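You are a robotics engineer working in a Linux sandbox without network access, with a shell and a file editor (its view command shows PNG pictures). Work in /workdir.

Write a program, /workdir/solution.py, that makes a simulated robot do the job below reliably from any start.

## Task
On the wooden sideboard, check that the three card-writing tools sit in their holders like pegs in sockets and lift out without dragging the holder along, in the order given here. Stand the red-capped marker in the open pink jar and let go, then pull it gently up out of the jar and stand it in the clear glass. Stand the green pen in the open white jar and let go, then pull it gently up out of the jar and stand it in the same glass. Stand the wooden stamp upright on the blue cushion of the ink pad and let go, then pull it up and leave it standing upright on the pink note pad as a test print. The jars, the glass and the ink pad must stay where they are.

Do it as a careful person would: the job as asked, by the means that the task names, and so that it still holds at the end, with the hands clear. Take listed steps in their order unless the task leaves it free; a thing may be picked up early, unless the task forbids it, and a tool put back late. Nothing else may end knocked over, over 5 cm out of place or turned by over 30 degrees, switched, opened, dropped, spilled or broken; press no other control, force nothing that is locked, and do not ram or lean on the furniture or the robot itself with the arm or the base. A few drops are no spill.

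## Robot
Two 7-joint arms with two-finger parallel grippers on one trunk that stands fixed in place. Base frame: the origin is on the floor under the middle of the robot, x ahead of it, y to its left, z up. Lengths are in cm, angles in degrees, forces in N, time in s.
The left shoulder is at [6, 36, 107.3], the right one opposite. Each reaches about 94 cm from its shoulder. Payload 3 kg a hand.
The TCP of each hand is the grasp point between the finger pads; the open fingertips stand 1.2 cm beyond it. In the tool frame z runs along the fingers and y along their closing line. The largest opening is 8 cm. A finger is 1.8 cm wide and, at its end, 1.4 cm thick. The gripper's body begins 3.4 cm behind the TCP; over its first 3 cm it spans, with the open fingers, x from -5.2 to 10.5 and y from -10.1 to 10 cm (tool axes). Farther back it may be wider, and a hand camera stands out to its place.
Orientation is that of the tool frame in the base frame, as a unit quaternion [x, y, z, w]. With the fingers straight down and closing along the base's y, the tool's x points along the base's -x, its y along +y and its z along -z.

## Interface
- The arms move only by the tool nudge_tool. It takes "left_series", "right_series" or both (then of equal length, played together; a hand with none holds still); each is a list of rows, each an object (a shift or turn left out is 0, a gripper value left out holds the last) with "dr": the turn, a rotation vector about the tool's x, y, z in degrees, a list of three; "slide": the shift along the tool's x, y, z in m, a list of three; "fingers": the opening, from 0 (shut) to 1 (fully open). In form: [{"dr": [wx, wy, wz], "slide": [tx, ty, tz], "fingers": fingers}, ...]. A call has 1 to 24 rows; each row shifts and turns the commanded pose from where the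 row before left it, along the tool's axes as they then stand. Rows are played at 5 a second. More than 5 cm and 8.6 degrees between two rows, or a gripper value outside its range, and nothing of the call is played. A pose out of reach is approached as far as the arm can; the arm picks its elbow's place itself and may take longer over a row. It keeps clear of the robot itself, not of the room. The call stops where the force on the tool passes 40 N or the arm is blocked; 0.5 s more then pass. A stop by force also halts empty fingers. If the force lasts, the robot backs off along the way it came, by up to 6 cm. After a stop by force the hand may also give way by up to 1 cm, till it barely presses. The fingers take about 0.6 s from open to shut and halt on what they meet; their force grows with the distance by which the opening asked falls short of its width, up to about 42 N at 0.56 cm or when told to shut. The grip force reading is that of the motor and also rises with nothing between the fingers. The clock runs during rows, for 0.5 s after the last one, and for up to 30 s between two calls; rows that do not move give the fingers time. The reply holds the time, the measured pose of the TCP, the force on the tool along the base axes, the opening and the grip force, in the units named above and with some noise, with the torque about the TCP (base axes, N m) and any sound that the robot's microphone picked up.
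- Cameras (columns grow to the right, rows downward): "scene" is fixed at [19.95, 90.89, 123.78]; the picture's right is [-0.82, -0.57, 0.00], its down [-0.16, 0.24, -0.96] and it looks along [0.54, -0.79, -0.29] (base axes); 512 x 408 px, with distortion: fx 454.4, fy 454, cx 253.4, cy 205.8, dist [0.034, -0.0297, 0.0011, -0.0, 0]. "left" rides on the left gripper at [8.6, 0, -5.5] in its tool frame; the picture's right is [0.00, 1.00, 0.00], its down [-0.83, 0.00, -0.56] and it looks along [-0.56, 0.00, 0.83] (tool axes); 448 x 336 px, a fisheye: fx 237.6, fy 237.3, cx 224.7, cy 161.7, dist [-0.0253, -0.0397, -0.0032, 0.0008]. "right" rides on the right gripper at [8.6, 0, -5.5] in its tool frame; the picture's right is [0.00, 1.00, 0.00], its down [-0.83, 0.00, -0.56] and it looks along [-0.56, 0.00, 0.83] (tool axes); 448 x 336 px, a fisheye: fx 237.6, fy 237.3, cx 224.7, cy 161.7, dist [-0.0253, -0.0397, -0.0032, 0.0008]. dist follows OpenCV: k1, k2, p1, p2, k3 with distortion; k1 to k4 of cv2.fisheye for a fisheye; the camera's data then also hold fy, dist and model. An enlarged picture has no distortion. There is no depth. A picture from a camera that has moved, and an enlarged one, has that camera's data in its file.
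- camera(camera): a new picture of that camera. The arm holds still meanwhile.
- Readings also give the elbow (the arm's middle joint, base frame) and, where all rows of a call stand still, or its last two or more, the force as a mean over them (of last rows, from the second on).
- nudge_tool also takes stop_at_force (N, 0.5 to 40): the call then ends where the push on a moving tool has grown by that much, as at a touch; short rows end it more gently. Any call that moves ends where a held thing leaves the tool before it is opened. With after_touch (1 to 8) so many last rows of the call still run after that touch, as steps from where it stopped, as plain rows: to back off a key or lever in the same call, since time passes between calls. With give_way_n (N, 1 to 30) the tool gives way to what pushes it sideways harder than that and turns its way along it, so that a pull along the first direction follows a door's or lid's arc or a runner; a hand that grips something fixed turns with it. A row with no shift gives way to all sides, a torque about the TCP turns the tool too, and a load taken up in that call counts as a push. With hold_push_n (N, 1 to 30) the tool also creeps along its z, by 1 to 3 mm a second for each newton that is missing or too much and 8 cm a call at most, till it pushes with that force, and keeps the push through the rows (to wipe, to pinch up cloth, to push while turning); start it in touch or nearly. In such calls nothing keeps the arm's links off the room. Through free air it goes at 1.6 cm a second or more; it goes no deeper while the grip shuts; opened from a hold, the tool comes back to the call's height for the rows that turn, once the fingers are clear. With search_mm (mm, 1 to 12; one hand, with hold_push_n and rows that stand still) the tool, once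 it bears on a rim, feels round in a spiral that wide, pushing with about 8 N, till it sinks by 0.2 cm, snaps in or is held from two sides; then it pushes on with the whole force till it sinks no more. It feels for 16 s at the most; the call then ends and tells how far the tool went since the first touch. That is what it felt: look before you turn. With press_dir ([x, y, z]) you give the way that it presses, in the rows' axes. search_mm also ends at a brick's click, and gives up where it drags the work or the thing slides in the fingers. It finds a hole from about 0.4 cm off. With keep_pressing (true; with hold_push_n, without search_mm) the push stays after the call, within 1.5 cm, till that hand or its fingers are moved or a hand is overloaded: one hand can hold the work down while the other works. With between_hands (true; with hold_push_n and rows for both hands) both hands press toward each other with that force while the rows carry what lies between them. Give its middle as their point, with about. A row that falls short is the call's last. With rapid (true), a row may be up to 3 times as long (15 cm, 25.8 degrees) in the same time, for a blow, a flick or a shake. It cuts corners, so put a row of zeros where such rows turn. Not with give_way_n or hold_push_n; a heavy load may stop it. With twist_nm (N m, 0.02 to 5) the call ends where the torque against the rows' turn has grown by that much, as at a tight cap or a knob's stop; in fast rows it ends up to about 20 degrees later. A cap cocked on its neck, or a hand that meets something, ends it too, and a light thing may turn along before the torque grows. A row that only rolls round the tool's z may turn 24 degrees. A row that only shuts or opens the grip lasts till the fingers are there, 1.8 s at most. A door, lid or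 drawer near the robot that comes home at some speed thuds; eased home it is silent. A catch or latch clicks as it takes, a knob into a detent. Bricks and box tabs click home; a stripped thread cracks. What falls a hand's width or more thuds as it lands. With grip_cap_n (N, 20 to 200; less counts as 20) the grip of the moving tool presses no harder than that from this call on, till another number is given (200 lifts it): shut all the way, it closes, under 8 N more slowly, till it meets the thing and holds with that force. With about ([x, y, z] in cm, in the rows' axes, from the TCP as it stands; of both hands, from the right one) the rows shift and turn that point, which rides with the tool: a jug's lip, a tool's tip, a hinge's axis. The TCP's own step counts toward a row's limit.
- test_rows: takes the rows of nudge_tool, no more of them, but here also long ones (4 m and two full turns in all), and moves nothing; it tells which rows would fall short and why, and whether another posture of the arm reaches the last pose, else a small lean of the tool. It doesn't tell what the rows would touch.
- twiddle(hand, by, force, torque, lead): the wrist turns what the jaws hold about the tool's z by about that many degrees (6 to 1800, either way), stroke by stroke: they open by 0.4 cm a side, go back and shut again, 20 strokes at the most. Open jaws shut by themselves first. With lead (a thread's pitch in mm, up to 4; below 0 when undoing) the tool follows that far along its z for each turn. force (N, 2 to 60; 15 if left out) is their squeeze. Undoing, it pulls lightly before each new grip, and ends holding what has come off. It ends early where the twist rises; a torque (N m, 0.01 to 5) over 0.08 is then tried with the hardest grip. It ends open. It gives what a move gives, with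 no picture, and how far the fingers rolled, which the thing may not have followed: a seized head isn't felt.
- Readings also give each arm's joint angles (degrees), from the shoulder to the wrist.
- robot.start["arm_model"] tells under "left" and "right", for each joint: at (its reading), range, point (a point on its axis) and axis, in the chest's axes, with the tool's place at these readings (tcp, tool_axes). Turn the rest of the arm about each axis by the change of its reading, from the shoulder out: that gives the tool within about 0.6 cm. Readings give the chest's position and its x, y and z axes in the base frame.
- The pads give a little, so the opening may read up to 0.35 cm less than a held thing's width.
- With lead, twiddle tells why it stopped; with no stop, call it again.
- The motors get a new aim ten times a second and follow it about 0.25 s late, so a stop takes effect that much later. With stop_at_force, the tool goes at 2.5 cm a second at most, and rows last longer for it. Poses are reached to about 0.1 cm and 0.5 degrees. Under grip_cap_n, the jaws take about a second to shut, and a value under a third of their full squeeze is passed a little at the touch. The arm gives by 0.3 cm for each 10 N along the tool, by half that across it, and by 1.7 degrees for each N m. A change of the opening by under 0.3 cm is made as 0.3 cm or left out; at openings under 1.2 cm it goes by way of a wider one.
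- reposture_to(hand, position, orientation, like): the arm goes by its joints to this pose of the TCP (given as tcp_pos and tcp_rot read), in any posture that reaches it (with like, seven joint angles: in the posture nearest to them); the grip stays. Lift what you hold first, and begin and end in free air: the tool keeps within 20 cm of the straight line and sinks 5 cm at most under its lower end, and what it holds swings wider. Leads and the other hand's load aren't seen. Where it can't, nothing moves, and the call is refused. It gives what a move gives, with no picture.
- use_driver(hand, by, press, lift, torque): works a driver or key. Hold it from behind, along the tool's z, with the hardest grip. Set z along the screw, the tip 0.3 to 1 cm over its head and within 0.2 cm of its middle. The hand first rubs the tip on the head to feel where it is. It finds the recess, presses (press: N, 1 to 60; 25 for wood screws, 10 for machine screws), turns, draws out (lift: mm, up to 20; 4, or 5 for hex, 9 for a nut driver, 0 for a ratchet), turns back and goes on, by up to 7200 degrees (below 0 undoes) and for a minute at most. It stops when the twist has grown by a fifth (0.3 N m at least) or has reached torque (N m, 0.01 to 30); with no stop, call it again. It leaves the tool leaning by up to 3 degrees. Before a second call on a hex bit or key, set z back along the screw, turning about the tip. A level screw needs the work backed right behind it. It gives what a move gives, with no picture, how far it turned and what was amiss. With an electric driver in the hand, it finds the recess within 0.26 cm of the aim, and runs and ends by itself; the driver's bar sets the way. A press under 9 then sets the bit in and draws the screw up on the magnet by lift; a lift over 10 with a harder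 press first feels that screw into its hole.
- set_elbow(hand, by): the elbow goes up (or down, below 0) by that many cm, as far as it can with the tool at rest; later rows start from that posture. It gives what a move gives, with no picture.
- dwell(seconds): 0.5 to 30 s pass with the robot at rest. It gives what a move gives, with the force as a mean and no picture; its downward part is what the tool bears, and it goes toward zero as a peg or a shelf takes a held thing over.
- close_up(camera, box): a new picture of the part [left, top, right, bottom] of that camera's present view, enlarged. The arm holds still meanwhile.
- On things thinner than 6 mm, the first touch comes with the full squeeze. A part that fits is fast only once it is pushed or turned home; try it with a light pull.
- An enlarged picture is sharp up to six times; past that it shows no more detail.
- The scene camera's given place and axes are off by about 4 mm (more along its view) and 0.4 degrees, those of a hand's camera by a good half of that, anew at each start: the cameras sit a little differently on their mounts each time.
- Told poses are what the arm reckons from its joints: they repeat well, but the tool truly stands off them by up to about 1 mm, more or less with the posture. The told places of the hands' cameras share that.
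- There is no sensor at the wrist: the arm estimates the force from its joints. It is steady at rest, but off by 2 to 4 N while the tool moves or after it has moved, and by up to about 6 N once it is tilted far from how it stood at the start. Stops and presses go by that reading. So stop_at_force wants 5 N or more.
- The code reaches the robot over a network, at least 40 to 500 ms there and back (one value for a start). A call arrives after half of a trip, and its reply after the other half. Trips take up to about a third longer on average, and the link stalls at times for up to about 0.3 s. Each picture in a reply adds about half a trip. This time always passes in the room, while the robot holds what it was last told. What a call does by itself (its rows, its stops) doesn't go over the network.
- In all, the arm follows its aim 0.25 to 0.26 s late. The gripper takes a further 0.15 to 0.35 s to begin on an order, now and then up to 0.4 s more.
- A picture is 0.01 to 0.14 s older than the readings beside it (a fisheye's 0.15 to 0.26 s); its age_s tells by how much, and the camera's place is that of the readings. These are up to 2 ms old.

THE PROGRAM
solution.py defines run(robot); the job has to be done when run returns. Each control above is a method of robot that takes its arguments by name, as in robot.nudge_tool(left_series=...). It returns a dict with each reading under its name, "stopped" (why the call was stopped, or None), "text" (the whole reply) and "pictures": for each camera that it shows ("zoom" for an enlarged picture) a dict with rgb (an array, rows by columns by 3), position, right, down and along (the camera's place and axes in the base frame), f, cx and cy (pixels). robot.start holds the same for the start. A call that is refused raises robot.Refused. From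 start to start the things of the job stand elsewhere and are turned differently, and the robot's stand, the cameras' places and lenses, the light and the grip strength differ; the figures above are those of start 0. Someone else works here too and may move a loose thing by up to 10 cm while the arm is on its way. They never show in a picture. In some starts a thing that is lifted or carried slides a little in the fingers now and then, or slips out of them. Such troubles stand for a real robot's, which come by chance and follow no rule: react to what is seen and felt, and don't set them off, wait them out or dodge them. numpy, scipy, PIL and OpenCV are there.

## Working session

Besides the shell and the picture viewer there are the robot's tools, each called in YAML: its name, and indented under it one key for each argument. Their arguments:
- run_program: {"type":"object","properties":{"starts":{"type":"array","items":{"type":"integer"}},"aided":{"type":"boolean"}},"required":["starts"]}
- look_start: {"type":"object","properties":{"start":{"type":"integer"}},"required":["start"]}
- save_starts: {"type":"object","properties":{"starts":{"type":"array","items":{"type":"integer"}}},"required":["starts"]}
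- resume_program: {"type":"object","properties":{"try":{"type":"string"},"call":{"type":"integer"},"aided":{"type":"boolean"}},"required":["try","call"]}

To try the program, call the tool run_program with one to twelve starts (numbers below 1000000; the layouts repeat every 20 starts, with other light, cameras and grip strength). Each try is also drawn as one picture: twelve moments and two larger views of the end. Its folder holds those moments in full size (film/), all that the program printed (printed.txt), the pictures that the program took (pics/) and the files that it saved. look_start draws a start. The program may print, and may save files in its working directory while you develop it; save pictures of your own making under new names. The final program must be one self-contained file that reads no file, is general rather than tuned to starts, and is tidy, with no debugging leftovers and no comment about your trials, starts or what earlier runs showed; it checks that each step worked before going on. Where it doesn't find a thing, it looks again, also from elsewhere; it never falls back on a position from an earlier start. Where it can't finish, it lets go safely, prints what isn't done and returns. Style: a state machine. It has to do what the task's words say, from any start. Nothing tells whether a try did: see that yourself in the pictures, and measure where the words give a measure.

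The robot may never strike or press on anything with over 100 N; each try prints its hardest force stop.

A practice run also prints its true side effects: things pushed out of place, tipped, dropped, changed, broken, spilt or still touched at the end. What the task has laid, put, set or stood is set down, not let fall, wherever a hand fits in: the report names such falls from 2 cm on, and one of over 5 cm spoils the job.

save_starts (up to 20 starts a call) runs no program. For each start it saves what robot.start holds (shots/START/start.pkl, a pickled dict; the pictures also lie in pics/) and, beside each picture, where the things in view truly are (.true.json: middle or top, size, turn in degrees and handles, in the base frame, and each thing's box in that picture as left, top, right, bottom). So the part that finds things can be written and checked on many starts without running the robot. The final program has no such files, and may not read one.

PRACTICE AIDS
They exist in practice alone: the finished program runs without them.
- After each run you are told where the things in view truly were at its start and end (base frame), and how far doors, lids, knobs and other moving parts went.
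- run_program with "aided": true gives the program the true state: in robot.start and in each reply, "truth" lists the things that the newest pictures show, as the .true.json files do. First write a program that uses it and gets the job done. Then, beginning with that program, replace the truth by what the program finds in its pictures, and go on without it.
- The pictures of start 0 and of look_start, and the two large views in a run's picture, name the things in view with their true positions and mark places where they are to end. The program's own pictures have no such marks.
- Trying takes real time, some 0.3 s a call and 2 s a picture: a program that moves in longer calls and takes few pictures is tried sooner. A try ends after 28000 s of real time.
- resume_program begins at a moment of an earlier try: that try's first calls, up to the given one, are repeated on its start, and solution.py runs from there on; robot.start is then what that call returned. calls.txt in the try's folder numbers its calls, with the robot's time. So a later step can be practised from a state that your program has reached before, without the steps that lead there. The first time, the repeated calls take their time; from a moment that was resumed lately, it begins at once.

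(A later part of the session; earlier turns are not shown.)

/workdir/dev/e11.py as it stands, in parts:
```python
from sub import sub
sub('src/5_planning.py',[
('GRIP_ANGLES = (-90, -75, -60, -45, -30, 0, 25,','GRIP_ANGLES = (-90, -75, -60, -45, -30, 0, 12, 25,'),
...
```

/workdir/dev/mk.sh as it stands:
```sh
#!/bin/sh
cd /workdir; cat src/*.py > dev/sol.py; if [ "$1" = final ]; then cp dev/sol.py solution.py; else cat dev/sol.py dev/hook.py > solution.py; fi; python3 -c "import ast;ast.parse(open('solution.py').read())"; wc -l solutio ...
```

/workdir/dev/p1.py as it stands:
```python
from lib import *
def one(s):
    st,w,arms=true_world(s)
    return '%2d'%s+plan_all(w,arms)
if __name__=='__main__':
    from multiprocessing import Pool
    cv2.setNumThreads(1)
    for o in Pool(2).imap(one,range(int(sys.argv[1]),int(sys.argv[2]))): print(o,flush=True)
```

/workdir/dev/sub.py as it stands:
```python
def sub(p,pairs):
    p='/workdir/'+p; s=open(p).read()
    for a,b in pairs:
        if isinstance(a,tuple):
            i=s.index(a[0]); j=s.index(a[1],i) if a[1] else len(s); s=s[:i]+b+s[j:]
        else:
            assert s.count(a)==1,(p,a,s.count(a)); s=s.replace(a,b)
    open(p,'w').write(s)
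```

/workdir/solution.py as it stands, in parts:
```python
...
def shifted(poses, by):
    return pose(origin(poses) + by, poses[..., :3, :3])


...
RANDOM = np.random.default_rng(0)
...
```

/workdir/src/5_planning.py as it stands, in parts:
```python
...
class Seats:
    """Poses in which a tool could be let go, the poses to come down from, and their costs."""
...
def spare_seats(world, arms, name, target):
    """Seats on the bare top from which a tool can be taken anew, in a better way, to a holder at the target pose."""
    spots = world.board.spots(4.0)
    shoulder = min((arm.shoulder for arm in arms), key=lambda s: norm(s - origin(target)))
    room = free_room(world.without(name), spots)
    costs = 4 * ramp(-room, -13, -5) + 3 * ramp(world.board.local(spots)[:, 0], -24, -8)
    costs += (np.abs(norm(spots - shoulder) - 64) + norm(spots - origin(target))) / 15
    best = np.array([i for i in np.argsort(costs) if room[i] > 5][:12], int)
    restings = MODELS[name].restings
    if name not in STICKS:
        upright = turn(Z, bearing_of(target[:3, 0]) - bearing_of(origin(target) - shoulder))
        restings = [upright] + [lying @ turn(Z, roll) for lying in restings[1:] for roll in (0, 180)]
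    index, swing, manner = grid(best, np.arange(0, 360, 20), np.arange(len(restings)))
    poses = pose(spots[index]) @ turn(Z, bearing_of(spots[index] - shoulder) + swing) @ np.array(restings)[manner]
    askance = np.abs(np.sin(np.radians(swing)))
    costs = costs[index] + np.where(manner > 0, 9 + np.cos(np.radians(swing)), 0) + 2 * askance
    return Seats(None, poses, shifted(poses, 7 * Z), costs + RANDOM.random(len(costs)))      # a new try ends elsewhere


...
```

View /workdir/runs/020_start118/film.png

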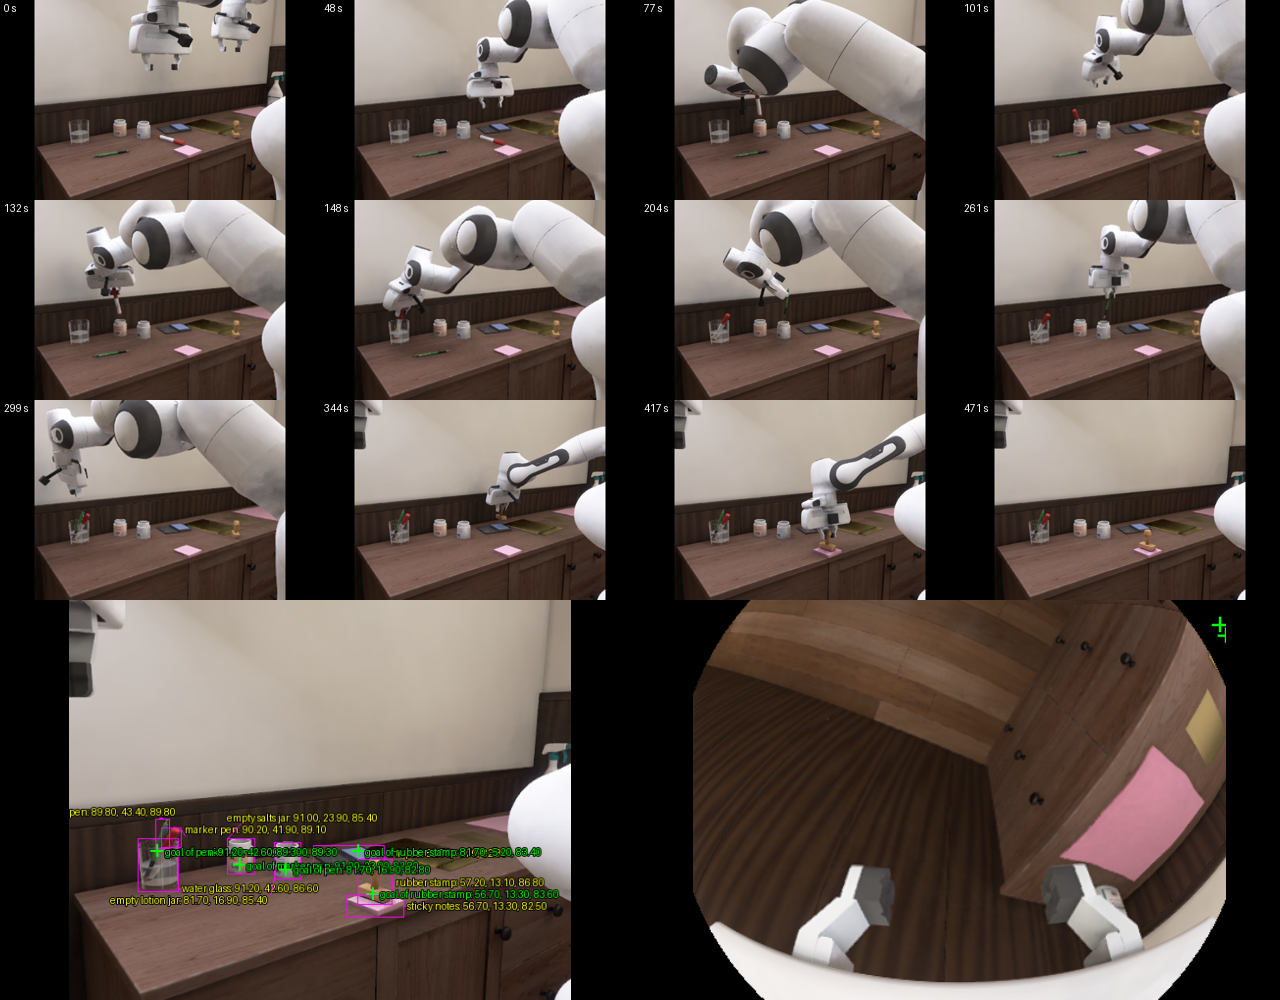

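```bash
cd /workdir; export OMP_NUM_THREADS=1; cd dev; python3 - <<'E'
from sub import sub
sub('src/5_planning.py',[("""    return Seats(None, poses, shifted(poses, 7 * Z), costs + RANDOM.random(len(costs)))      # a new try ends elsewhere
""","""    costs += RANDOM.random(len(costs))      # so that a tool isn't laid down in the same way over and over
    return Seats(None, poses, shifted(poses, 7 * Z), costs)
""")])
E
python3 p1.py 0 20 | grep -c FAIL; cd ..; dev/mk.sh final; python3 dev/lint.py | grep -v 'unused def'; awk 'length>120' solution.py; grep -n "#" solution.py | grep -v -- '-----' | sed 's/.*#/#/' | cut -c1-110; cp solution.py dev/final_v2.py; md5sum solution.py
```

```text
0
1884 solution.py
# a colour, and a point of the thing that has it
# radius, bottom, top
# centre, half sizes
# the turn after which it looks the same on the table; 0 for any
# the poses in which it can rest on the origin, the usual one first
# holders: the height at which a tool stands in or on it,
# the inner radius at the rim
# and that at the floor,
# and up to where it hides what stands in it
# the least room behind the back edge
# the far end lies beyond the arms' reach
# the middle of the finger pads, beyond the TCP
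# round its bright part,
# from the pad's face
# the forearm's strut is on its inner side
# the logarithms of its red, green and blue, in neutral light
# a box's colour doesn't go on under it
# the least room that a plan may leave
# more room for the arm's links, since it picks its elbow's place itself
# the fingertips' height over the top when they take something flat
# from where the open hand comes in, and how far it backs off
# how high a foot is held over a holder before it goes in
# between a tool and each open finger
# how much narrower than a tool the fingers are told to close
# how far past it the TCP reaches
# the holder that each tool stands in or on
# spots of the top that aren't known to be bare
# a stick is to stand on its z end
# the hand in the frame of the tool as that is to stand
# the hand at the grip, at the stand-off, nearly there, and on its way out
# the hand's camera would see the tool end-on
# hanging straight from the fingers, it would land on its foot
# a round thing needs only the best roll of each grip
# so that a tool isn't laid down in the same way over and over
# the thing when it is let go
# the thing before it comes down
# the arm at that time
# roll it so that the fingers close level
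# a tool is carried no higher than need be, and away from the edges
# the score under which a thing counts as not seen,
# and that over which it counts as plainly seen
# how far around its last place a thing is looked for first
# how many views of the whole outline the score rests on
# a cup's own lines can pass for a stick, but not for its key colour
# the Grip on the tool that is in a hand
# grows with how far off, and how flat, the view was that each pose comes from
# the close views of the things whose pose is sure
# where a tool wasn't confirmed; if it is measured there again, that holds
# where each tool ends
# how often one step may be begun or planned anew
# N: the push that tells that a tool has come down,
# and the most that the hand may meet on its way in or out
# the holder that the tool is taken from
# where to go on once an empty hand has recovered
ec20315abfdcf6a8842273b91f11a657  solution.py
```

run_program:
  starts: [210,211,212,213,214,215,216,217,218,219]

```text
start 210: the program ran to its end; ended at 472 s after 209 calls; force stops 0; side effects: none; picture: runs/021_start210/film.png
truly, at the start (base frame, cm): marker pen middle [31.5, 50.5, 82.9], turned -37.0 degrees; empty salts jar middle [38.6, 55.7, 85.4], turned -36.0 degrees; water glass middle [34.6, 92.1, 86.6], turned 83.0 degrees; pen middle [21.8, 82.2, 82.5], turned 141.0 degrees; empty lotion jar middle [42.4, 80.2, 85.4], turned 139.0 degrees; rubber stamp middle [49.3, 46.0, 85.8], turned -155.0 degrees; ink pad top [61.4, 48.2, 83.4], turned -50.0 degrees; sticky notes middle [39.7, 41.2, 82.5], turned 42.0 degrees; ink pad middle [64.2, 50.5, 82.8], turned -50.0 degrees
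truly, at the end (base frame, cm): marker pen middle [34.2, 90.8, 89.2], turned -136.0 degrees; empty salts jar middle [38.6, 55.7, 85.4], turned -36.0 degrees; water glass middle [34.6, 92.1, 86.6], turned 83.0 degrees; pen middle [36.3, 92.4, 89.1], turned 136.0 degrees; empty lotion jar middle [42.4, 80.2, 85.4], turned 139.0 degrees; rubber stamp middle [39.7, 41.3, 86.8], turned 42.0 degrees; ink pad top [61.5, 48.2, 83.4], turned -50.0 degrees; sticky notes middle [39.7, 41.1, 82.5], turned 42.0 degrees; ink pad middle [64.2, 50.5, 82.8], turned -50.0 degrees
truly, parts that move: top left sideboard drawer slides from 0 (shut) to 328 (open) mm: 0 at the start, 0 to 0 on the way, 0 at the end
The marker stands in the pink jar.
The marker lifted out, and the pink jar stayed in its place.
The marker stands in the glass.
The pen stands in the white jar.
The pen lifted out, and the white jar stayed in its place.
The pen stands in the glass.
The stamp stands on the ink pad.
The stamp isn't where it was.
The stamp lifted out, and the ink pad stayed in its place.
The stamp stands on the note pad.

start 211: the program ran to its end; ended at 379 s after 201 calls; force stops 0; side effects: none; picture: runs/021_start211/film.png
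truly, at the start (base frame, cm): marker pen middle [56.3, 35.0, 82.9], turned 109.0 degrees; empty salts jar middle [82.9, 40.7, 85.4], turned -28.0 degrees; water glass middle [92.6, 21.1, 86.6], turned 47.0 degrees; pen middle [75.5, 47.0, 82.5], turned 178.0 degrees; empty lotion jar middle [62.7, 48.0, 85.4], turned 132.0 degrees; rubber stamp middle [58.0, -9.4, 85.8], turned 42.0 degrees; ink pad top [76.1, 4.3, 83.4], turned -19.0 degrees; sticky notes middle [62.4, 16.8, 82.5], turned -40.0 degrees; ink pad middle [77.3, 7.7, 82.8], turned -19.0 degrees
truly, at the end (base frame, cm): marker pen middle [91.3, 21.1, 89.1], turned -6.0 degrees; empty salts jar middle [83.0, 40.8, 85.4], turned -27.0 degrees; water glass middle [92.6, 21.1, 86.6], turned 47.0 degrees; pen middle [94.7, 21.0, 89.2], turned -53.0 degrees; empty lotion jar middle [62.7, 48.2, 85.4], turned 132.0 degrees; rubber stamp middle [62.3, 17.2, 86.8], turned -130.0 degrees; ink pad top [76.4, 4.1, 83.4], turned -19.0 degrees; sticky notes middle [62.4, 16.8, 82.5], turned -40.0 degrees; ink pad middle [77.5, 7.5, 82.8], turned -19.0 degrees
truly, parts that move: top left sideboard drawer slides from 0 (shut) to 328 (open) mm: 0 at the start, 0 to 0 on the way, 0 at the end; middle left sideboard drawer slides from 0 (shut) to 328 (open) mm: 0 at the start, 0 to 0 on the way, 0 at the end; sideboard door turns from 0 (shut) to 108 (open) degrees: 0 at the start, 0 to 0 on the way, 0 at the end
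The marker stands in the pink jar.
The marker lifted out, and the pink jar stayed in its place.
The marker stands in the glass.
The pen stands in the white jar.
The pen lifted out, and the white jar stayed in its place.
The pen stands in the glass.
The stamp stands on the ink pad.
The stamp lifted out, and the ink pad stayed in its place.
The stamp stands on the note pad.

start 212: the program ran to its end; ended at 429 s after 220 calls; force stops 0; side effects: none; picture: runs/021_start212/film.png
truly, at the start (base frame, cm): marker pen middle [69.2, 36.6, 82.9], turned 51.0 degrees; empty salts jar middle [77.8, 18.1, 85.4], turned 75.0 degrees; water glass middle [87.0, 45.7, 86.6], turned -66.0 degrees; pen middle [59.0, 45.0, 82.5], turned 119.0 degrees; empty lotion jar middle [71.3, 50.4, 85.4], turned 164.0 degrees; rubber stamp middle [65.5, 5.1, 85.8], turned -8.0 degrees; ink pad top [83.0, 0.7, 83.4], turned 113.0 degrees; sticky notes middle [62.4, -10.8, 82.5], turned 10.0 degrees; ink pad middle [79.7, -0.7, 82.8], turned 113.0 degrees
truly, at the end (base frame, cm): marker pen middle [87.6, 46.7, 89.1], turned 61.0 degrees; empty salts jar middle [77.6, 18.1, 85.4], turned 75.0 degrees; water glass middle [87.0, 45.7, 86.6], turned -66.0 degrees; pen middle [86.0, 44.2, 89.1], turned 7.0 degrees; empty lotion jar middle [71.2, 50.3, 85.4], turned 164.0 degrees; rubber stamp middle [62.1, -11.0, 86.8], turned -178.0 degrees; ink pad top [83.0, 0.7, 83.4], turned 113.0 degrees; sticky notes middle [62.4, -10.8, 82.5], turned 10.0 degrees; ink pad middle [79.7, -0.7, 82.8], turned 113.0 degrees
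truly, parts that move: top left sideboard drawer slides from 0 (shut) to 328 (open) mm: 0 at the start, 0 to 0 on the way, 0 at the end; middle left sideboard drawer slides from 0 (shut) to 328 (open) mm: 0 at the start, 0 to 0 on the way, 0 at the end
grasp: the fingers closed to 1.0 cm, which isn't the marker
The marker stands in the pink jar.
The marker lifted out, and the pink jar stayed in its place.
The marker stands in the glass.
The pen stands in the white jar.
The pen lifted out, and the white jar stayed in its place.
The pen stands in the glass.
The stamp stands on the ink pad.
The stamp lifted out, and the ink pad stayed in its place.
The stamp stands on the note pad.

start 213: the program ran to its end; ended at 675 s after 300 calls; force stops 0; side effects: none; picture: runs/021_start213/film.png
truly, at the start (base frame, cm): marker pen middle [59.7, -27.1, 82.9], turned 43.0 degrees; empty salts jar middle [71.1, -41.8, 85.4], turned 127.0 degrees; water glass middle [97.4, -41.5, 86.6], turned 49.0 degrees; pen middle [75.9, -30.4, 82.5], turned 142.0 degrees; empty lotion jar middle [86.9, -30.7, 85.4], turned -76.0 degrees; rubber stamp middle [51.8, -69.0, 85.8], turned 30.0 degrees; ink pad top [66.6, -60.1, 83.4], turned 137.0 degrees; sticky notes middle [46.9, -48.6, 82.5], turned -27.0 degrees; ink pad middle [64.1, -62.7, 82.8], turned 137.0 degrees
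truly, at the end (base frame, cm): marker pen middle [96.2, -41.5, 89.2], turned 179.0 degrees; empty salts jar middle [70.9, -41.7, 85.4], turned 127.0 degrees; water glass middle [97.4, -41.5, 86.6], turned 49.0 degrees; pen middle [96.0, -43.0, 89.0], turned -179.0 degrees; empty lotion jar middle [87.0, -30.9, 85.4], turned -77.0 degrees; rubber stamp middle [47.0, -48.3, 86.8], turned -123.0 degrees; ink pad top [66.5, -60.1, 83.4], turned 137.0 degrees; sticky notes middle [46.9, -48.5, 82.5], turned -27.0 degrees; ink pad middle [64.1, -62.7, 82.8], turned 137.0 degrees
truly, parts that move: top left sideboard drawer slides from 0 (shut) to 328 (open) mm: 0 at the start, 0 to 0 on the way, 0 at the end; middle left sideboard drawer slides from 0 (shut) to 328 (open) mm: 0 at the start, 0 to 0 on the way, 0 at the end
The marker stands in the pink jar.
The marker lifted out, and the pink jar stayed in its place.
The marker stands in the glass.
grasp: the fingers closed to 0.0 cm, which isn't the pen
The pen stands in the white jar.
The pen isn't where it was.
grasp: the fingers closed to 0.0 cm, which isn't the pen
The pen lifted out, and the white jar stayed in its place.
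check: the pen is nowhere to be seen
The stamp stands on the ink pad.
The stamp lifted out, and the ink pad stayed in its place.
The stamp stands on the note pad.
Not done: the pen into or onto the glass.

start 214: the program ran to its end; ended at 502 s after 216 calls; force stops 0; side effects: none; picture: runs/021_start214/film.png
truly, at the start (base frame, cm): marker pen middle [55.4, 18.8, 82.9], turned 78.0 degrees; empty salts jar middle [71.3, 20.7, 85.4], turned 109.0 degrees; water glass middle [82.5, 18.4, 86.6], turned 161.0 degrees; pen middle [60.4, 46.5, 82.5], turned -78.0 degrees; empty lotion jar middle [90.7, 41.7, 85.4], turned -32.0 degrees; rubber stamp middle [66.4, 9.8, 85.8], turned 26.0 degrees; ink pad top [80.7, -8.0, 83.4], turned -19.0 degrees; sticky notes middle [63.9, -9.0, 82.5], turned 105.0 degrees; ink pad middle [81.9, -4.6, 82.8], turned -19.0 degrees
truly, at the end (base frame, cm): marker pen middle [82.8, 17.2, 89.1], turned -59.0 degrees; empty salts jar middle [71.3, 20.7, 85.4], turned 109.0 degrees; water glass middle [82.5, 18.4, 86.6], turned 161.0 degrees; pen middle [83.2, 18.4, 89.8], turned 45.0 degrees; empty lotion jar middle [90.7, 41.9, 85.4], turned -30.0 degrees; rubber stamp middle [63.8, -9.0, 86.8], turned -172.0 degrees; ink pad top [80.8, -8.1, 83.4], turned -18.0 degrees; sticky notes middle [63.9, -9.0, 82.5], turned 105.0 degrees; ink pad middle [81.9, -4.7, 82.8], turned -18.0 degrees
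truly, parts that move: top left sideboard drawer slides from 0 (shut) to 328 (open) mm: 0 at the start, 0 to 0 on the way, 0 at the end
lift: the left hand ended 4.2 cm and 0 degrees short (stopped in row 11 (left hand): the held thing left the tool; the commanded pose is now the measured one)
The marker stands in the pink jar.
The marker lifted out, and the pink jar stayed in its place.
The marker stands in the glass.
The pen stands in the white jar.
The pen lifted out, and the white jar stayed in its place.
The pen stands in the glass.
The stamp stands on the ink pad.
The stamp lifted out, and the ink pad stayed in its place.
The stamp stands on the note pad.

start 215: the program ran to its end; ended at 417 s after 221 calls; force stops 0; side effects: none; picture: runs/021_start215/film.png
truly, at the start (base frame, cm): marker pen middle [56.2, 28.9, 82.9], turned 84.0 degrees; empty salts jar middle [77.9, 35.1, 85.4], turned 55.0 degrees; water glass middle [89.2, 49.6, 86.6], turned 156.0 degrees; pen middle [75.5, 51.7, 82.5], turned -49.0 degrees; empty lotion jar middle [88.5, 30.0, 85.4], turned 152.0 degrees; rubber stamp middle [55.5, -22.5, 85.8], turned 46.0 degrees; ink pad top [86.2, 15.5, 83.4], turned 163.0 degrees; sticky notes middle [57.2, 13.8, 82.5], turned -129.0 degrees; ink pad middle [85.1, 12.0, 82.8], turned 163.0 degrees; narrow bubble mailer middle [75.4, -22.0, 82.3]
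truly, at the end (base frame, cm): marker pen middle [88.2, 48.9, 89.1], turned -152.0 degrees; empty salts jar middle [77.9, 34.9, 85.4], turned 55.0 degrees; water glass middle [89.2, 49.6, 86.6], turned 156.0 degrees; pen middle [87.9, 50.3, 89.8], turned 71.0 degrees; empty lotion jar middle [88.5, 30.1, 85.4], turned 152.0 degrees; rubber stamp middle [56.9, 13.7, 86.8], turned -131.0 degrees; ink pad top [86.2, 15.5, 83.4], turned 163.0 degrees; sticky notes middle [57.2, 13.8, 82.5], turned -129.0 degrees; ink pad middle [85.1, 12.0, 82.8], turned 163.0 degrees
truly, parts that move: top left sideboard drawer slides from 0 (shut) to 328 (open) mm: 0 at the start, 0 to 0 on the way, 0 at the end; top middle sideboard drawer slides from 0 (shut) to 328 (open) mm: 0 at the start, 0 to 0 on the way, 0 at the end
The marker stands in the pink jar.
The marker lifted out, and the pink jar stayed in its place.
The marker stands in the glass.
The pen stands in the white jar.
The pen lifted out, and the white jar stayed in its place.
The pen stands in the glass.
The stamp stands on the ink pad.
The stamp lifted out, and the ink pad stayed in its place.
The stamp stands on the note pad.

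start 216: the program ran to its end; ended at 443 s after 220 calls; force stops 0; side effects: none; picture: runs/021_start216/film.png
truly, at the start (base frame, cm): marker pen middle [85.6, 18.9, 82.9], turned -16.0 degrees; empty salts jar middle [76.1, 36.6, 85.4], turned 4.0 degrees; water glass middle [70.5, 25.6, 86.6], turned 26.0 degrees; pen middle [57.5, 44.9, 82.5], turned 99.0 degrees; empty lotion jar middle [71.2, 46.7, 85.4], turned -29.0 degrees; rubber stamp middle [58.6, 7.0, 85.8], turned 73.0 degrees; ink pad top [78.6, -10.8, 83.4], turned 88.0 degrees; sticky notes middle [66.8, 9.2, 82.5], turned -6.0 degrees; ink pad middle [75.0, -10.6, 82.8], turned 88.0 degrees; narrow bubble mailer middle [75.4, -27.0, 82.3]
truly, at the end (base frame, cm): marker pen middle [70.1, 24.4, 89.1], turned 84.0 degrees; empty salts jar middle [75.9, 36.6, 85.4], turned 4.0 degrees; water glass middle [70.5, 25.6, 86.6], turned 26.0 degrees; pen middle [70.1, 27.5, 89.1], turned -24.0 degrees; empty lotion jar middle [71.1, 46.6, 85.4], turned -30.0 degrees; rubber stamp middle [66.7, 8.9, 86.8], turned -96.0 degrees; ink pad top [78.6, -10.8, 83.4], turned 87.0 degrees; sticky notes middle [66.8, 9.2, 82.5], turned -6.0 degrees; ink pad middle [75.0, -10.6, 82.8], turned 87.0 degrees
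truly, parts that move: top left sideboard drawer slides from 0 (shut) to 328 (open) mm: 0 at the start, 0 to 0 on the way, 0 at the end
The marker stands in the pink jar.
The marker lifted out, and the pink jar stayed in its place.
The marker stands in the glass.
The pen stands in the white jar.
The pen lifted out, and the white jar stayed in its place.
The pen stands in the glass.
The stamp stands on the ink pad.
The stamp lifted out, and the ink pad stayed in its place.
The stamp stands on the note pad.

start 217: the program ran to its end; ended at 499 s after 217 calls; force stops 0; side effects: none; picture: runs/021_start217/film.png
truly, at the start (base frame, cm): marker pen middle [60.6, -8.8, 82.9], turned 99.0 degrees; empty salts jar middle [69.4, 7.9, 85.4], turned 165.0 degrees; water glass middle [82.4, 15.3, 86.6], turned -132.0 degrees; pen middle [78.2, 45.3, 82.5], turned -78.0 degrees; empty lotion jar middle [89.5, 32.0, 85.4], turned 44.0 degrees; rubber stamp middle [69.5, -6.4, 85.8], turned 29.0 degrees; ink pad top [85.3, -3.0, 83.4], turned -52.0 degrees; sticky notes middle [57.6, 7.3, 82.5], turned -44.0 degrees; ink pad middle [88.2, -0.8, 82.8], turned -52.0 degrees
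truly, at the end (base frame, cm): marker pen middle [82.1, 16.4, 89.2], turned 92.0 degrees; empty salts jar middle [69.4, 7.9, 85.4], turned 165.0 degrees; water glass middle [82.4, 15.3, 86.6], turned -132.0 degrees; pen middle [81.8, 13.5, 89.1], turned 18.0 degrees; empty lotion jar middle [89.6, 32.1, 85.4], turned 44.0 degrees; rubber stamp middle [57.0, 7.1, 86.8], turned 137.0 degrees; ink pad top [85.4, -3.1, 83.4], turned -52.0 degrees; sticky notes middle [57.6, 7.3, 82.5], turned -44.0 degrees; ink pad middle [88.2, -0.9, 82.8], turned -52.0 degrees
truly, parts that move: top left sideboard drawer slides from 0 (shut) to 328 (open) mm: 0 at the start, 0 to 0 on the way, 0 at the end; sideboard door turns from 0 (shut) to 108 (open) degrees: 0 at the start, 0 to 0 on the way, 0 at the end
The marker stands in the pink jar.
The marker lifted out, and the pink jar stayed in its place.
The marker stands in the glass.
The pen stands in the white jar.
The pen lifted out, and the white jar stayed in its place.
The pen stands in the glass.
The stamp stands on the ink pad.
The stamp lifted out, and the ink pad stayed in its place.
The stamp stands on the note pad.

start 218: the program ran to its end; ended at 496 s after 236 calls; force stops 0; side effects: none; picture: runs/021_start218/film.png
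truly, at the start (base frame, cm): marker pen middle [69.4, 11.0, 82.9], turned -170.0 degrees; empty salts jar middle [90.9, 24.0, 85.4], turned 108.0 degrees; water glass middle [91.2, 42.6, 86.6], turned -50.0 degrees; pen middle [71.2, 37.4, 82.5], turned -103.0 degrees; empty lotion jar middle [81.7, 16.9, 85.4], turned 78.0 degrees; rubber stamp middle [57.5, -17.5, 85.8], turned -46.0 degrees; ink pad top [81.7, -5.2, 83.4], turned -13.0 degrees; sticky notes middle [56.7, 13.3, 82.5], turned 96.0 degrees; ink pad middle [82.5, -1.7, 82.8], turned -13.0 degrees; narrow bubble mailer middle [75.4, -22.0, 82.3]
truly, at the end (base frame, cm): marker pen middle [90.3, 41.7, 89.1], turned -146.0 degrees; empty salts jar middle [90.9, 24.0, 85.4], turned 108.0 degrees; water glass middle [91.2, 42.6, 86.6], turned -50.0 degrees; pen middle [88.8, 43.0, 89.5], turned 51.0 degrees; empty lotion jar middle [81.9, 16.9, 85.4], turned 79.0 degrees; rubber stamp middle [56.3, 13.2, 86.8], turned 5.0 degrees; ink pad top [81.7, -5.2, 83.4], turned -13.0 degrees; sticky notes middle [56.7, 13.3, 82.5], turned 96.0 degrees; ink pad middle [82.5, -1.7, 82.8], turned -13.0 degrees
truly, parts that move: top left sideboard drawer slides from 0 (shut) to 328 (open) mm: 0 at the start, 0 to 0 on the way, 0 at the end; sideboard door turns from 0 (shut) to 108 (open) degrees: 0 at the start, 0 to 0 on the way, 0 at the end; middle left sideboard drawer slides from 0 (shut) to 328 (open) mm: 0 at the start, 0 to 0 on the way, 0 at the end; top middle sideboard drawer slides from 0 (shut) to 328 (open) mm: 0 at the start, 0 to 0 on the way, 0 at the end
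grasp: the fingers closed to 1.0 cm, which isn't the marker
The marker stands in the pink jar.
The marker lifted out, and the pink jar stayed in its place.
The marker stands in the glass.
The pen stands in the white jar.
The pen lifted out, and the white jar stayed in its place.
The pen stands in the glass.
The stamp stands on the ink pad.
The stamp lifted out, and the ink pad stayed in its place.
The stamp stands on the note pad.

start 219: the program ran to its end; ended at 493 s after 227 calls; force stops 0; side effects: none; picture: runs/021_start219/film.png
truly, at the start (base frame, cm): marker pen middle [67.8, 9.6, 82.9], turned -97.0 degrees; empty salts jar middle [80.3, 11.9, 85.4], turned -51.0 degrees; water glass middle [86.1, 30.7, 86.6], turned 139.0 degrees; pen middle [67.4, 22.5, 82.5], turned -38.0 degrees; empty lotion jar middle [66.6, 34.4, 85.4], turned 56.0 degrees; rubber stamp middle [58.5, 6.6, 85.8], turned 101.0 degrees; ink pad top [76.0, -6.0, 83.4], turned -119.0 degrees; sticky notes middle [59.7, -3.7, 82.5], turned -18.0 degrees; ink pad middle [79.2, -7.7, 82.8], turned -119.0 degrees; narrow bubble mailer middle [75.4, -27.0, 82.3]
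truly, at the end (base frame, cm): marker pen middle [87.0, 31.4, 89.2], turned 56.0 degrees; empty salts jar middle [80.1, 11.8, 85.4], turned -51.0 degrees; water glass middle [86.1, 30.7, 86.6], turned 139.0 degrees; pen middle [85.7, 31.2, 89.9], turned -6.0 degrees; empty lotion jar middle [66.3, 34.3, 85.4], turned 57.0 degrees; rubber stamp middle [60.0, -3.9, 86.8], turned -107.0 degrees; ink pad top [76.0, -6.0, 83.4], turned -119.0 degrees; sticky notes middle [59.7, -3.7, 82.5], turned -18.0 degrees; ink pad middle [79.2, -7.7, 82.8], turned -119.0 degrees
truly, parts that move: top left sideboard drawer slides from 0 (shut) to 328 (open) mm: 0 at the start, 0 to 0 on the way, 0 at the end; sideboard door turns from 0 (shut) to 108 (open) degrees: 0 at the start, 0 to 0 on the way, 0 at the end
The marker stands in the pink jar.
The marker lifted out, and the pink jar stayed in its place.
The marker stands in the glass.
The pen stands in the white jar.
The pen lifted out, and the white jar stayed in its place.
The pen stands in the glass.
The stamp stands on the ink pad.
The stamp lifted out, and the ink pad stayed in its place.
carry: the right arm was stopped on its way (stopped (right hand): the held thing left the tool; the commanded pose is now the measured one)
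The stamp stands on the note pad.
```

View /workdir/runs/021_start213/film.png

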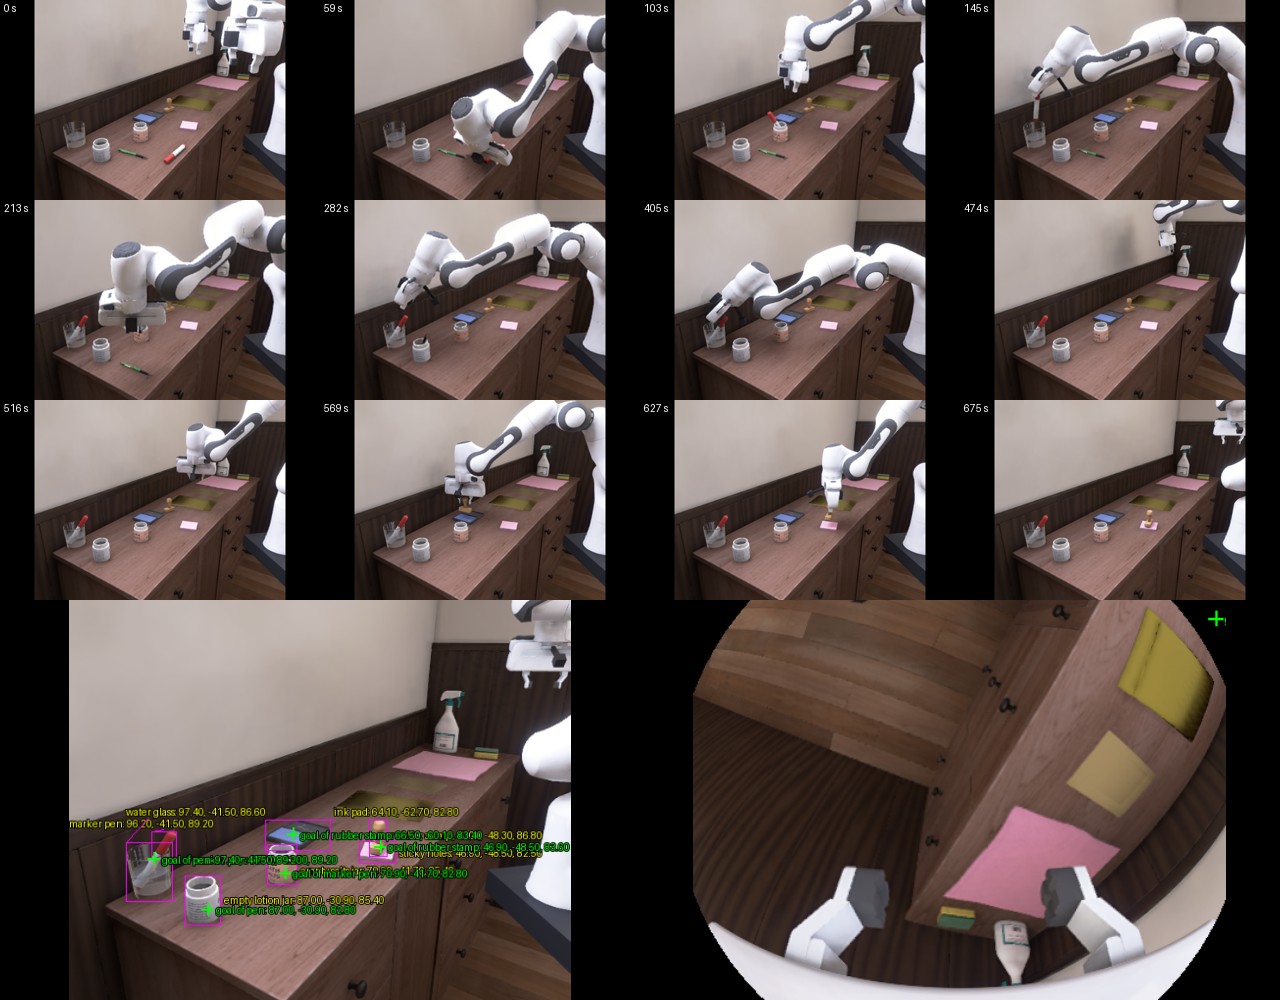

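```bash
cd /workdir; awk '{printf "%s:%d:%s ",$1,$2,substr($4,1,4)}' runs/021_start213/calls.txt | cut -c1-4200; echo; ls runs/021_start213/pics | grep png | sed 's/.png//' | tr '\n' ' '
```

```text
1:24:repo 2:26:repo 3:28:repo 4:31:repo 5:31:came 6:35:repo 7:35:came 8:40:repo 9:40:came 10:44:repo 11:47:repo 12:47:came 13:50:nudg 14:52:repo 15:52:came 16:56:nudg 17:59:nudg 18:62:nudg 19:66:nudg 20:67:came 21:67:came 22:71:repo 23:73:repo 24:74:repo 25:75:came 26:75:came 27:78:nudg 28:83:nudg 29:86:nudg 30:86:came 31:87:came 32:88:nudg 33:91:nudg 34:95:nudg 35:98:repo 36:98:came 37:102:repo 38:105:repo 39:105:came 40:110:repo 41:112:repo 42:112:came 43:116:nudg 44:118:repo 45:119:came 46:124:nudg 47:126:nudg 48:129:nudg 49:135:nudg 50:136:nudg 51:136:came 52:137:came 53:141:repo 54:142:repo 55:144:repo 56:145:came 57:145:came 58:148:nudg 59:153:nudg 60:157:nudg 61:157:came 62:158:came 63:159:nudg 64:162:nudg 65:166:nudg 66:168:repo 67:169:came 68:173:repo 69:174:came 70:178:repo 71:178:came 72:182:repo 73:182:came 74:186:nudg 75:189:repo 76:189:came 77:193:nudg 78:196:nudg 79:199:nudg 80:201:nudg 81:205:nudg 82:208:repo 83:209:came 84:212:repo 85:213:came 86:217:nudg 87:219:repo 88:220:came 89:223:nudg 90:226:nudg 91:229:nudg 92:233:nudg 93:234:came 94:234:came 95:237:repo 96:240:repo 97:241:repo 98:242:came 99:242:came 100:245:nudg 101:250:nudg 102:253:nudg 103:253:came 104:254:came 105:257:nudg 106:260:nudg 107:264:nudg 108:265:repo 109:268:repo 110:269:repo 111:270:came 112:274:repo 113:277:repo 114:277:came 115:282:repo 116:282:came 117:285:nudg 118:287:repo 119:290:repo 120:291:repo 121:292:came 122:295:repo 123:297:repo 124:299:repo 125:301:repo 126:301:came 127:306:repo 128:308:repo 129:309:came 130:314:nudg 131:315:repo 132:318:repo 133:319:repo 134:320:came 135:324:nudg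 136:326:nudg 137:329:nudg 138:331:nudg 139:336:nudg 140:338:repo 141:340:repo 142:342:repo 143:342:came 144:346:repo 145:347:came 146:351:repo 147:353:repo 148:354:came 149:359:nudg 150:362:repo 151:365:repo 152:366:came 153:370:nudg 154:373:nudg 155:375:nudg 156:381:nudg 157:382:nudg 158:383:came 159:383:came 160:387:repo 161:389:repo 162:391:repo 163:391:came 164:392:came 165:394:nudg 166:399:nudg 167:403:nudg 168:404:came 169:404:came 170:406:nudg 171:409:nudg 172:413:nudg 173:415:repo 174:415:came 175:420:repo 176:420:came 177:424:repo 178:426:repo 179:428:repo 180:429:came 181:433:repo 182:433:came 183:434:came 184:437:repo 185:437:came 186:438:came 187:442:repo 188:443:came 189:444:came 190:448:repo 191:450:repo 192:451:came 193:453:repo 194:455:repo 195:457:repo 196:457:came 197:460:repo 198:463:repo 199:465:repo 200:465:came 201:469:repo 202:471:repo 203:472:repo 204:473:came 205:473:came 206:478:repo 207:481:repo 208:481:came 209:482:came 210:485:repo 211:487:repo 212:487:came 213:488:came 214:492:repo 215:492:came 216:493:came 217:497:repo 218:500:repo 219:500:came 220:502:repo 221:503:came 222:506:repo 223:507:came 224:511:repo 225:514:repo 226:514:came 227:515:came 228:520:repo 229:522:repo 230:522:came 231:525:repo 232:525:came 233:530:repo 234:530:came 235:534:repo 236:535:came 237:538:repo 238:539:came 239:543:nudg 240:545:repo 241:545:came 242:549:nudg 243:552:nudg 244:554:nudg 245:559:nudg 246:559:came 247:560:came 248:563:repo 249:566:repo 250:567:repo 251:568:came 252:568:came 253:571:nudg 254:573:nudg 255:576:nudg 256:577:came 257:577:came 258:579:nudg 259:582:nudg 260:586:nudg 261:587:repo 262:588:came 263:591:repo 264:593:repo 265:593:came 266:596:nudg 267:598:repo 268:599:came 269:603:nudg 270:606:nudg 271:608:nudg 272:613:nudg 273:613:came 274:614:came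 275:619:repo 276:622:repo 277:626:repo 278:626:came 279:627:came 280:629:nudg 281:631:nudg 282:635:nudg 283:635:came 284:636:came 285:637:nudg 286:640:nudg 287:645:nudg 288:646:repo 289:646:came 290:651:repo 291:655:repo 292:658:repo 293:658:came 294:661:repo 295:664:repo 296:664:came 297:668:repo 298:670:repo 299:672:repo 300:674:repo 

000_left 000_right 000_scene 007_right 009_right 012_right 016_right 020_right 027_right 028_scene 033_right 034_scene 039_right 040_scene 046_right 050_right 054_right 058_right 066_right 067_scene 071_right 073_scene 078_right 079_scene 085_right 087_right 090_right 092_right 096_right 104_right 107_right 110_right 116_right 117_scene 121_right 122_scene 126_right 127_scene 135_right 138_right 140_right 146_right 152_right 155_right 161_right 171_right 173_right 177_right 181_right 188_right 189_scene 193_right 194_scene 198_right 199_scene 204_right 206_right 211_right 213_right 214_scene 216_right 217_scene 219_right 220_scene 223_right 227_right 231_right 236_right 237_scene 240_right 241_scene 244_right 245_scene 247_right 248_scene 251_right 253_right 255_right 258_right 259_scene 262_right 264_right 266_right 268_right 270_right 274_right 279_right 280_scene 284_right 285_scene 289_right 290_scene 295_right 298_right 301_right 307_right 308_scene 312_right 313_scene 317_right 318_scene 323_right 327_right 330_right 
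```

```bash
cd /workdir && md5sum solution.py dev/final_v2.py && wc -l solution.py && ls runs | tail -15 && ls src
```

```text
ec20315abfdcf6a8842273b91f11a657  solution.py
ec20315abfdcf6a8842273b91f11a657  dev/final_v2.py
1884 solution.py
020_start117
020_start118
020_start119
020_start121
020_start123
021_start210
021_start211
021_start212
021_start213
021_start214
021_start215
021_start216
021_start217
021_start218
021_start219
1_geometry.py
2_models.py
3_arm.py
4_vision.py
5_planning.py
6_finding.py
7_rig.py
8_lookout.py
9_job.py
```

```bash
cd /workdir && cat runs/021_start213/printed.txt; ls runs/021_start213/pics | tail -40
```

```text
The marker stands in the pink jar.
The marker lifted out, and the pink jar stayed in its place.
The marker stands in the glass.
grasp: the fingers closed to 0.0 cm, which isn't the pen
The pen stands in the white jar.
The pen isn't where it was.
grasp: the fingers closed to 0.0 cm, which isn't the pen
The pen lifted out, and the white jar stayed in its place.
check: the pen is nowhere to be seen
The stamp stands on the ink pad.
The stamp lifted out, and the ink pad stayed in its place.
The stamp stands on the note pad.
Not done: the pen into or onto the glass.
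270_right.json
270_right.png
274_right.json
274_right.png
279_right.json
279_right.png
280_scene.json
280_scene.png
284_right.json
284_right.png
285_scene.json
285_scene.png
289_right.json
289_right.png
290_scene.json
290_scene.png
295_right.json
295_right.png
298_right.json
298_right.png
301_right.json
301_right.png
307_right.json
307_right.png
308_scene.json
308_scene.png
312_right.json
312_right.png
313_scene.json
313_scene.png
317_right.json
317_right.png
318_scene.json
318_scene.png
323_right.json
323_right.png
327_right.json
327_right.png
330_right.json
330_right.png
```

```bash
cd /workdir && ls runs/021_start213/pics/*.png | xargs -n1 basename | tr '\n' ' '; echo; sed -n 125,235p runs/021_start213/calls.txt | cut -c1-170
```

```text
000_left.png 000_right.png 000_scene.png 007_right.png 009_right.png 012_right.png 016_right.png 020_right.png 027_right.png 028_scene.png 033_right.png 034_scene.png 039_right.png 040_scene.png 046_right.png 050_right.png 054_right.png 058_right.png 066_right.png 067_scene.png 071_right.png 073_scene.png 078_right.png 079_scene.png 085_right.png 087_right.png 090_right.png 092_right.png 096_right.png 104_right.png 107_right.png 110_right.png 116_right.png 117_scene.png 121_right.png 122_scene.png 126_right.png 127_scene.png 135_right.png 138_right.png 140_right.png 146_right.png 152_right.png 155_right.png 161_right.png 171_right.png 173_right.png 177_right.png 181_right.png 188_right.png 189_scene.png 193_right.png 194_scene.png 198_right.png 199_scene.png 204_right.png 206_right.png 211_right.png 213_right.png 214_scene.png 216_right.png 217_scene.png 219_right.png 220_scene.png 223_right.png 227_right.png 231_right.png 236_right.png 237_scene.png 240_right.png 241_scene.png 244_right.png 245_scene.png 247_right.png 248_scene.png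 251_right.png 253_right.png 255_right.png 258_right.png 259_scene.png 262_right.png 264_right.png 266_right.png 268_right.png 270_right.png 274_right.png 279_right.png 280_scene.png 284_right.png 285_scene.png 289_right.png 290_scene.png 295_right.png 298_right.png 301_right.png 307_right.png 308_scene.png 312_right.png 313_scene.png 317_right.png 318_scene.png 323_right.png 327_right.png 330_right.png 
125 301.3 s reposture_to
126 301.7 s camera
127 306.1 s reposture_to
128 308.9 s reposture_to
129 309.4 s camera
130 314.2 s nudge_tool
131 315.9 s reposture_to
132 318.3 s reposture_to
133 319.8 s reposture_to
134 320.3 s camera
135 324.1 s nudge_tool
136 326.9 s nudge_tool
137 329.6 s nudge_tool
138 331.9 s nudge_tool
139 336.1 s nudge_tool
140 338.2 s reposture_to
141 340.7 s reposture_to
142 342.3 s reposture_to
143 342.8 s camera
144 346.7 s reposture_to
145 347.1 s camera
146 351.1 s reposture_to
147 353.9 s reposture_to
148 354.4 s camera
149 359.8 s nudge_tool
150 362.8 s reposture_to
151 365.9 s reposture_to
152 366.3 s camera
153 370.4 s nudge_tool
154 373.2 s nudge_tool
155 375.9 s nudge_tool
156 381.7 s nudge_tool
157 382.8 s nudge_tool
158 383.2 s camera
159 383.9 s camera
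160 387.0 s reposture_to
161 389.5 s reposture_to
162 391.2 s reposture_to
163 391.7 s camera
164 392.3 s camera
165 394.5 s nudge_tool
166 399.4 s nudge_tool
167 403.9 s nudge_tool
168 404.3 s camera
169 404.9 s camera
170 406.3 s nudge_tool
171 409.4 s nudge_tool
172 413.5 s nudge_tool
173 415.5 s reposture_to
174 415.9 s camera
175 420.2 s reposture_to
176 420.7 s camera
177 424.1 s reposture_to
178 426.9 s reposture_to
179 428.6 s reposture_to
180 429.1 s camera
181 433.0 s reposture_to
182 433.4 s camera
183 434.3 s camera
184 437.1 s reposture_to
185 437.6 s camera
186 438.8 s camera
187 442.5 s reposture_to
188 443.0 s camera
189 444.0 s camera
190 448.2 s reposture_to
191 450.8 s reposture_to
192 451.2 s camera
193 453.9 s reposture_to
194 455.8 s reposture_to
195 457.2 s reposture_to
196 457.7 s camera
197 460.6 s reposture_to
198 463.0 s reposture_to
199 465.3 s reposture_to
200 465.8 s camera
201 469.0 s reposture_to
202 471.1 s reposture_to
203 472.6 s reposture_to
204 473.1 s camera
205 473.8 s camera
206 478.5 s reposture_to
207 481.1 s reposture_to
208 481.5 s camera
209 482.2 s camera
210 485.3 s reposture_to
211 487.2 s reposture_to
212 487.6 s camera
213 488.6 s camera
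214 492.1 s reposture_to
215 492.6 s camera
216 493.4 s camera
217 497.4 s reposture_to
218 500.4 s reposture_to
219 500.9 s camera
220 502.9 s reposture_to
221 503.3 s camera
222 506.8 s reposture_to
223 507.2 s camera
224 511.2 s reposture_to
225 514.4 s reposture_to
226 514.8 s camera
227 515.6 s camera
228 520.0 s reposture_to
229 522.2 s reposture_to
230 522.5 s camera
231 525.2 s reposture_to
232 525.6 s camera
233 530.0 s reposture_to
234 530.5 s camera
235 534.7 s reposture_to
```

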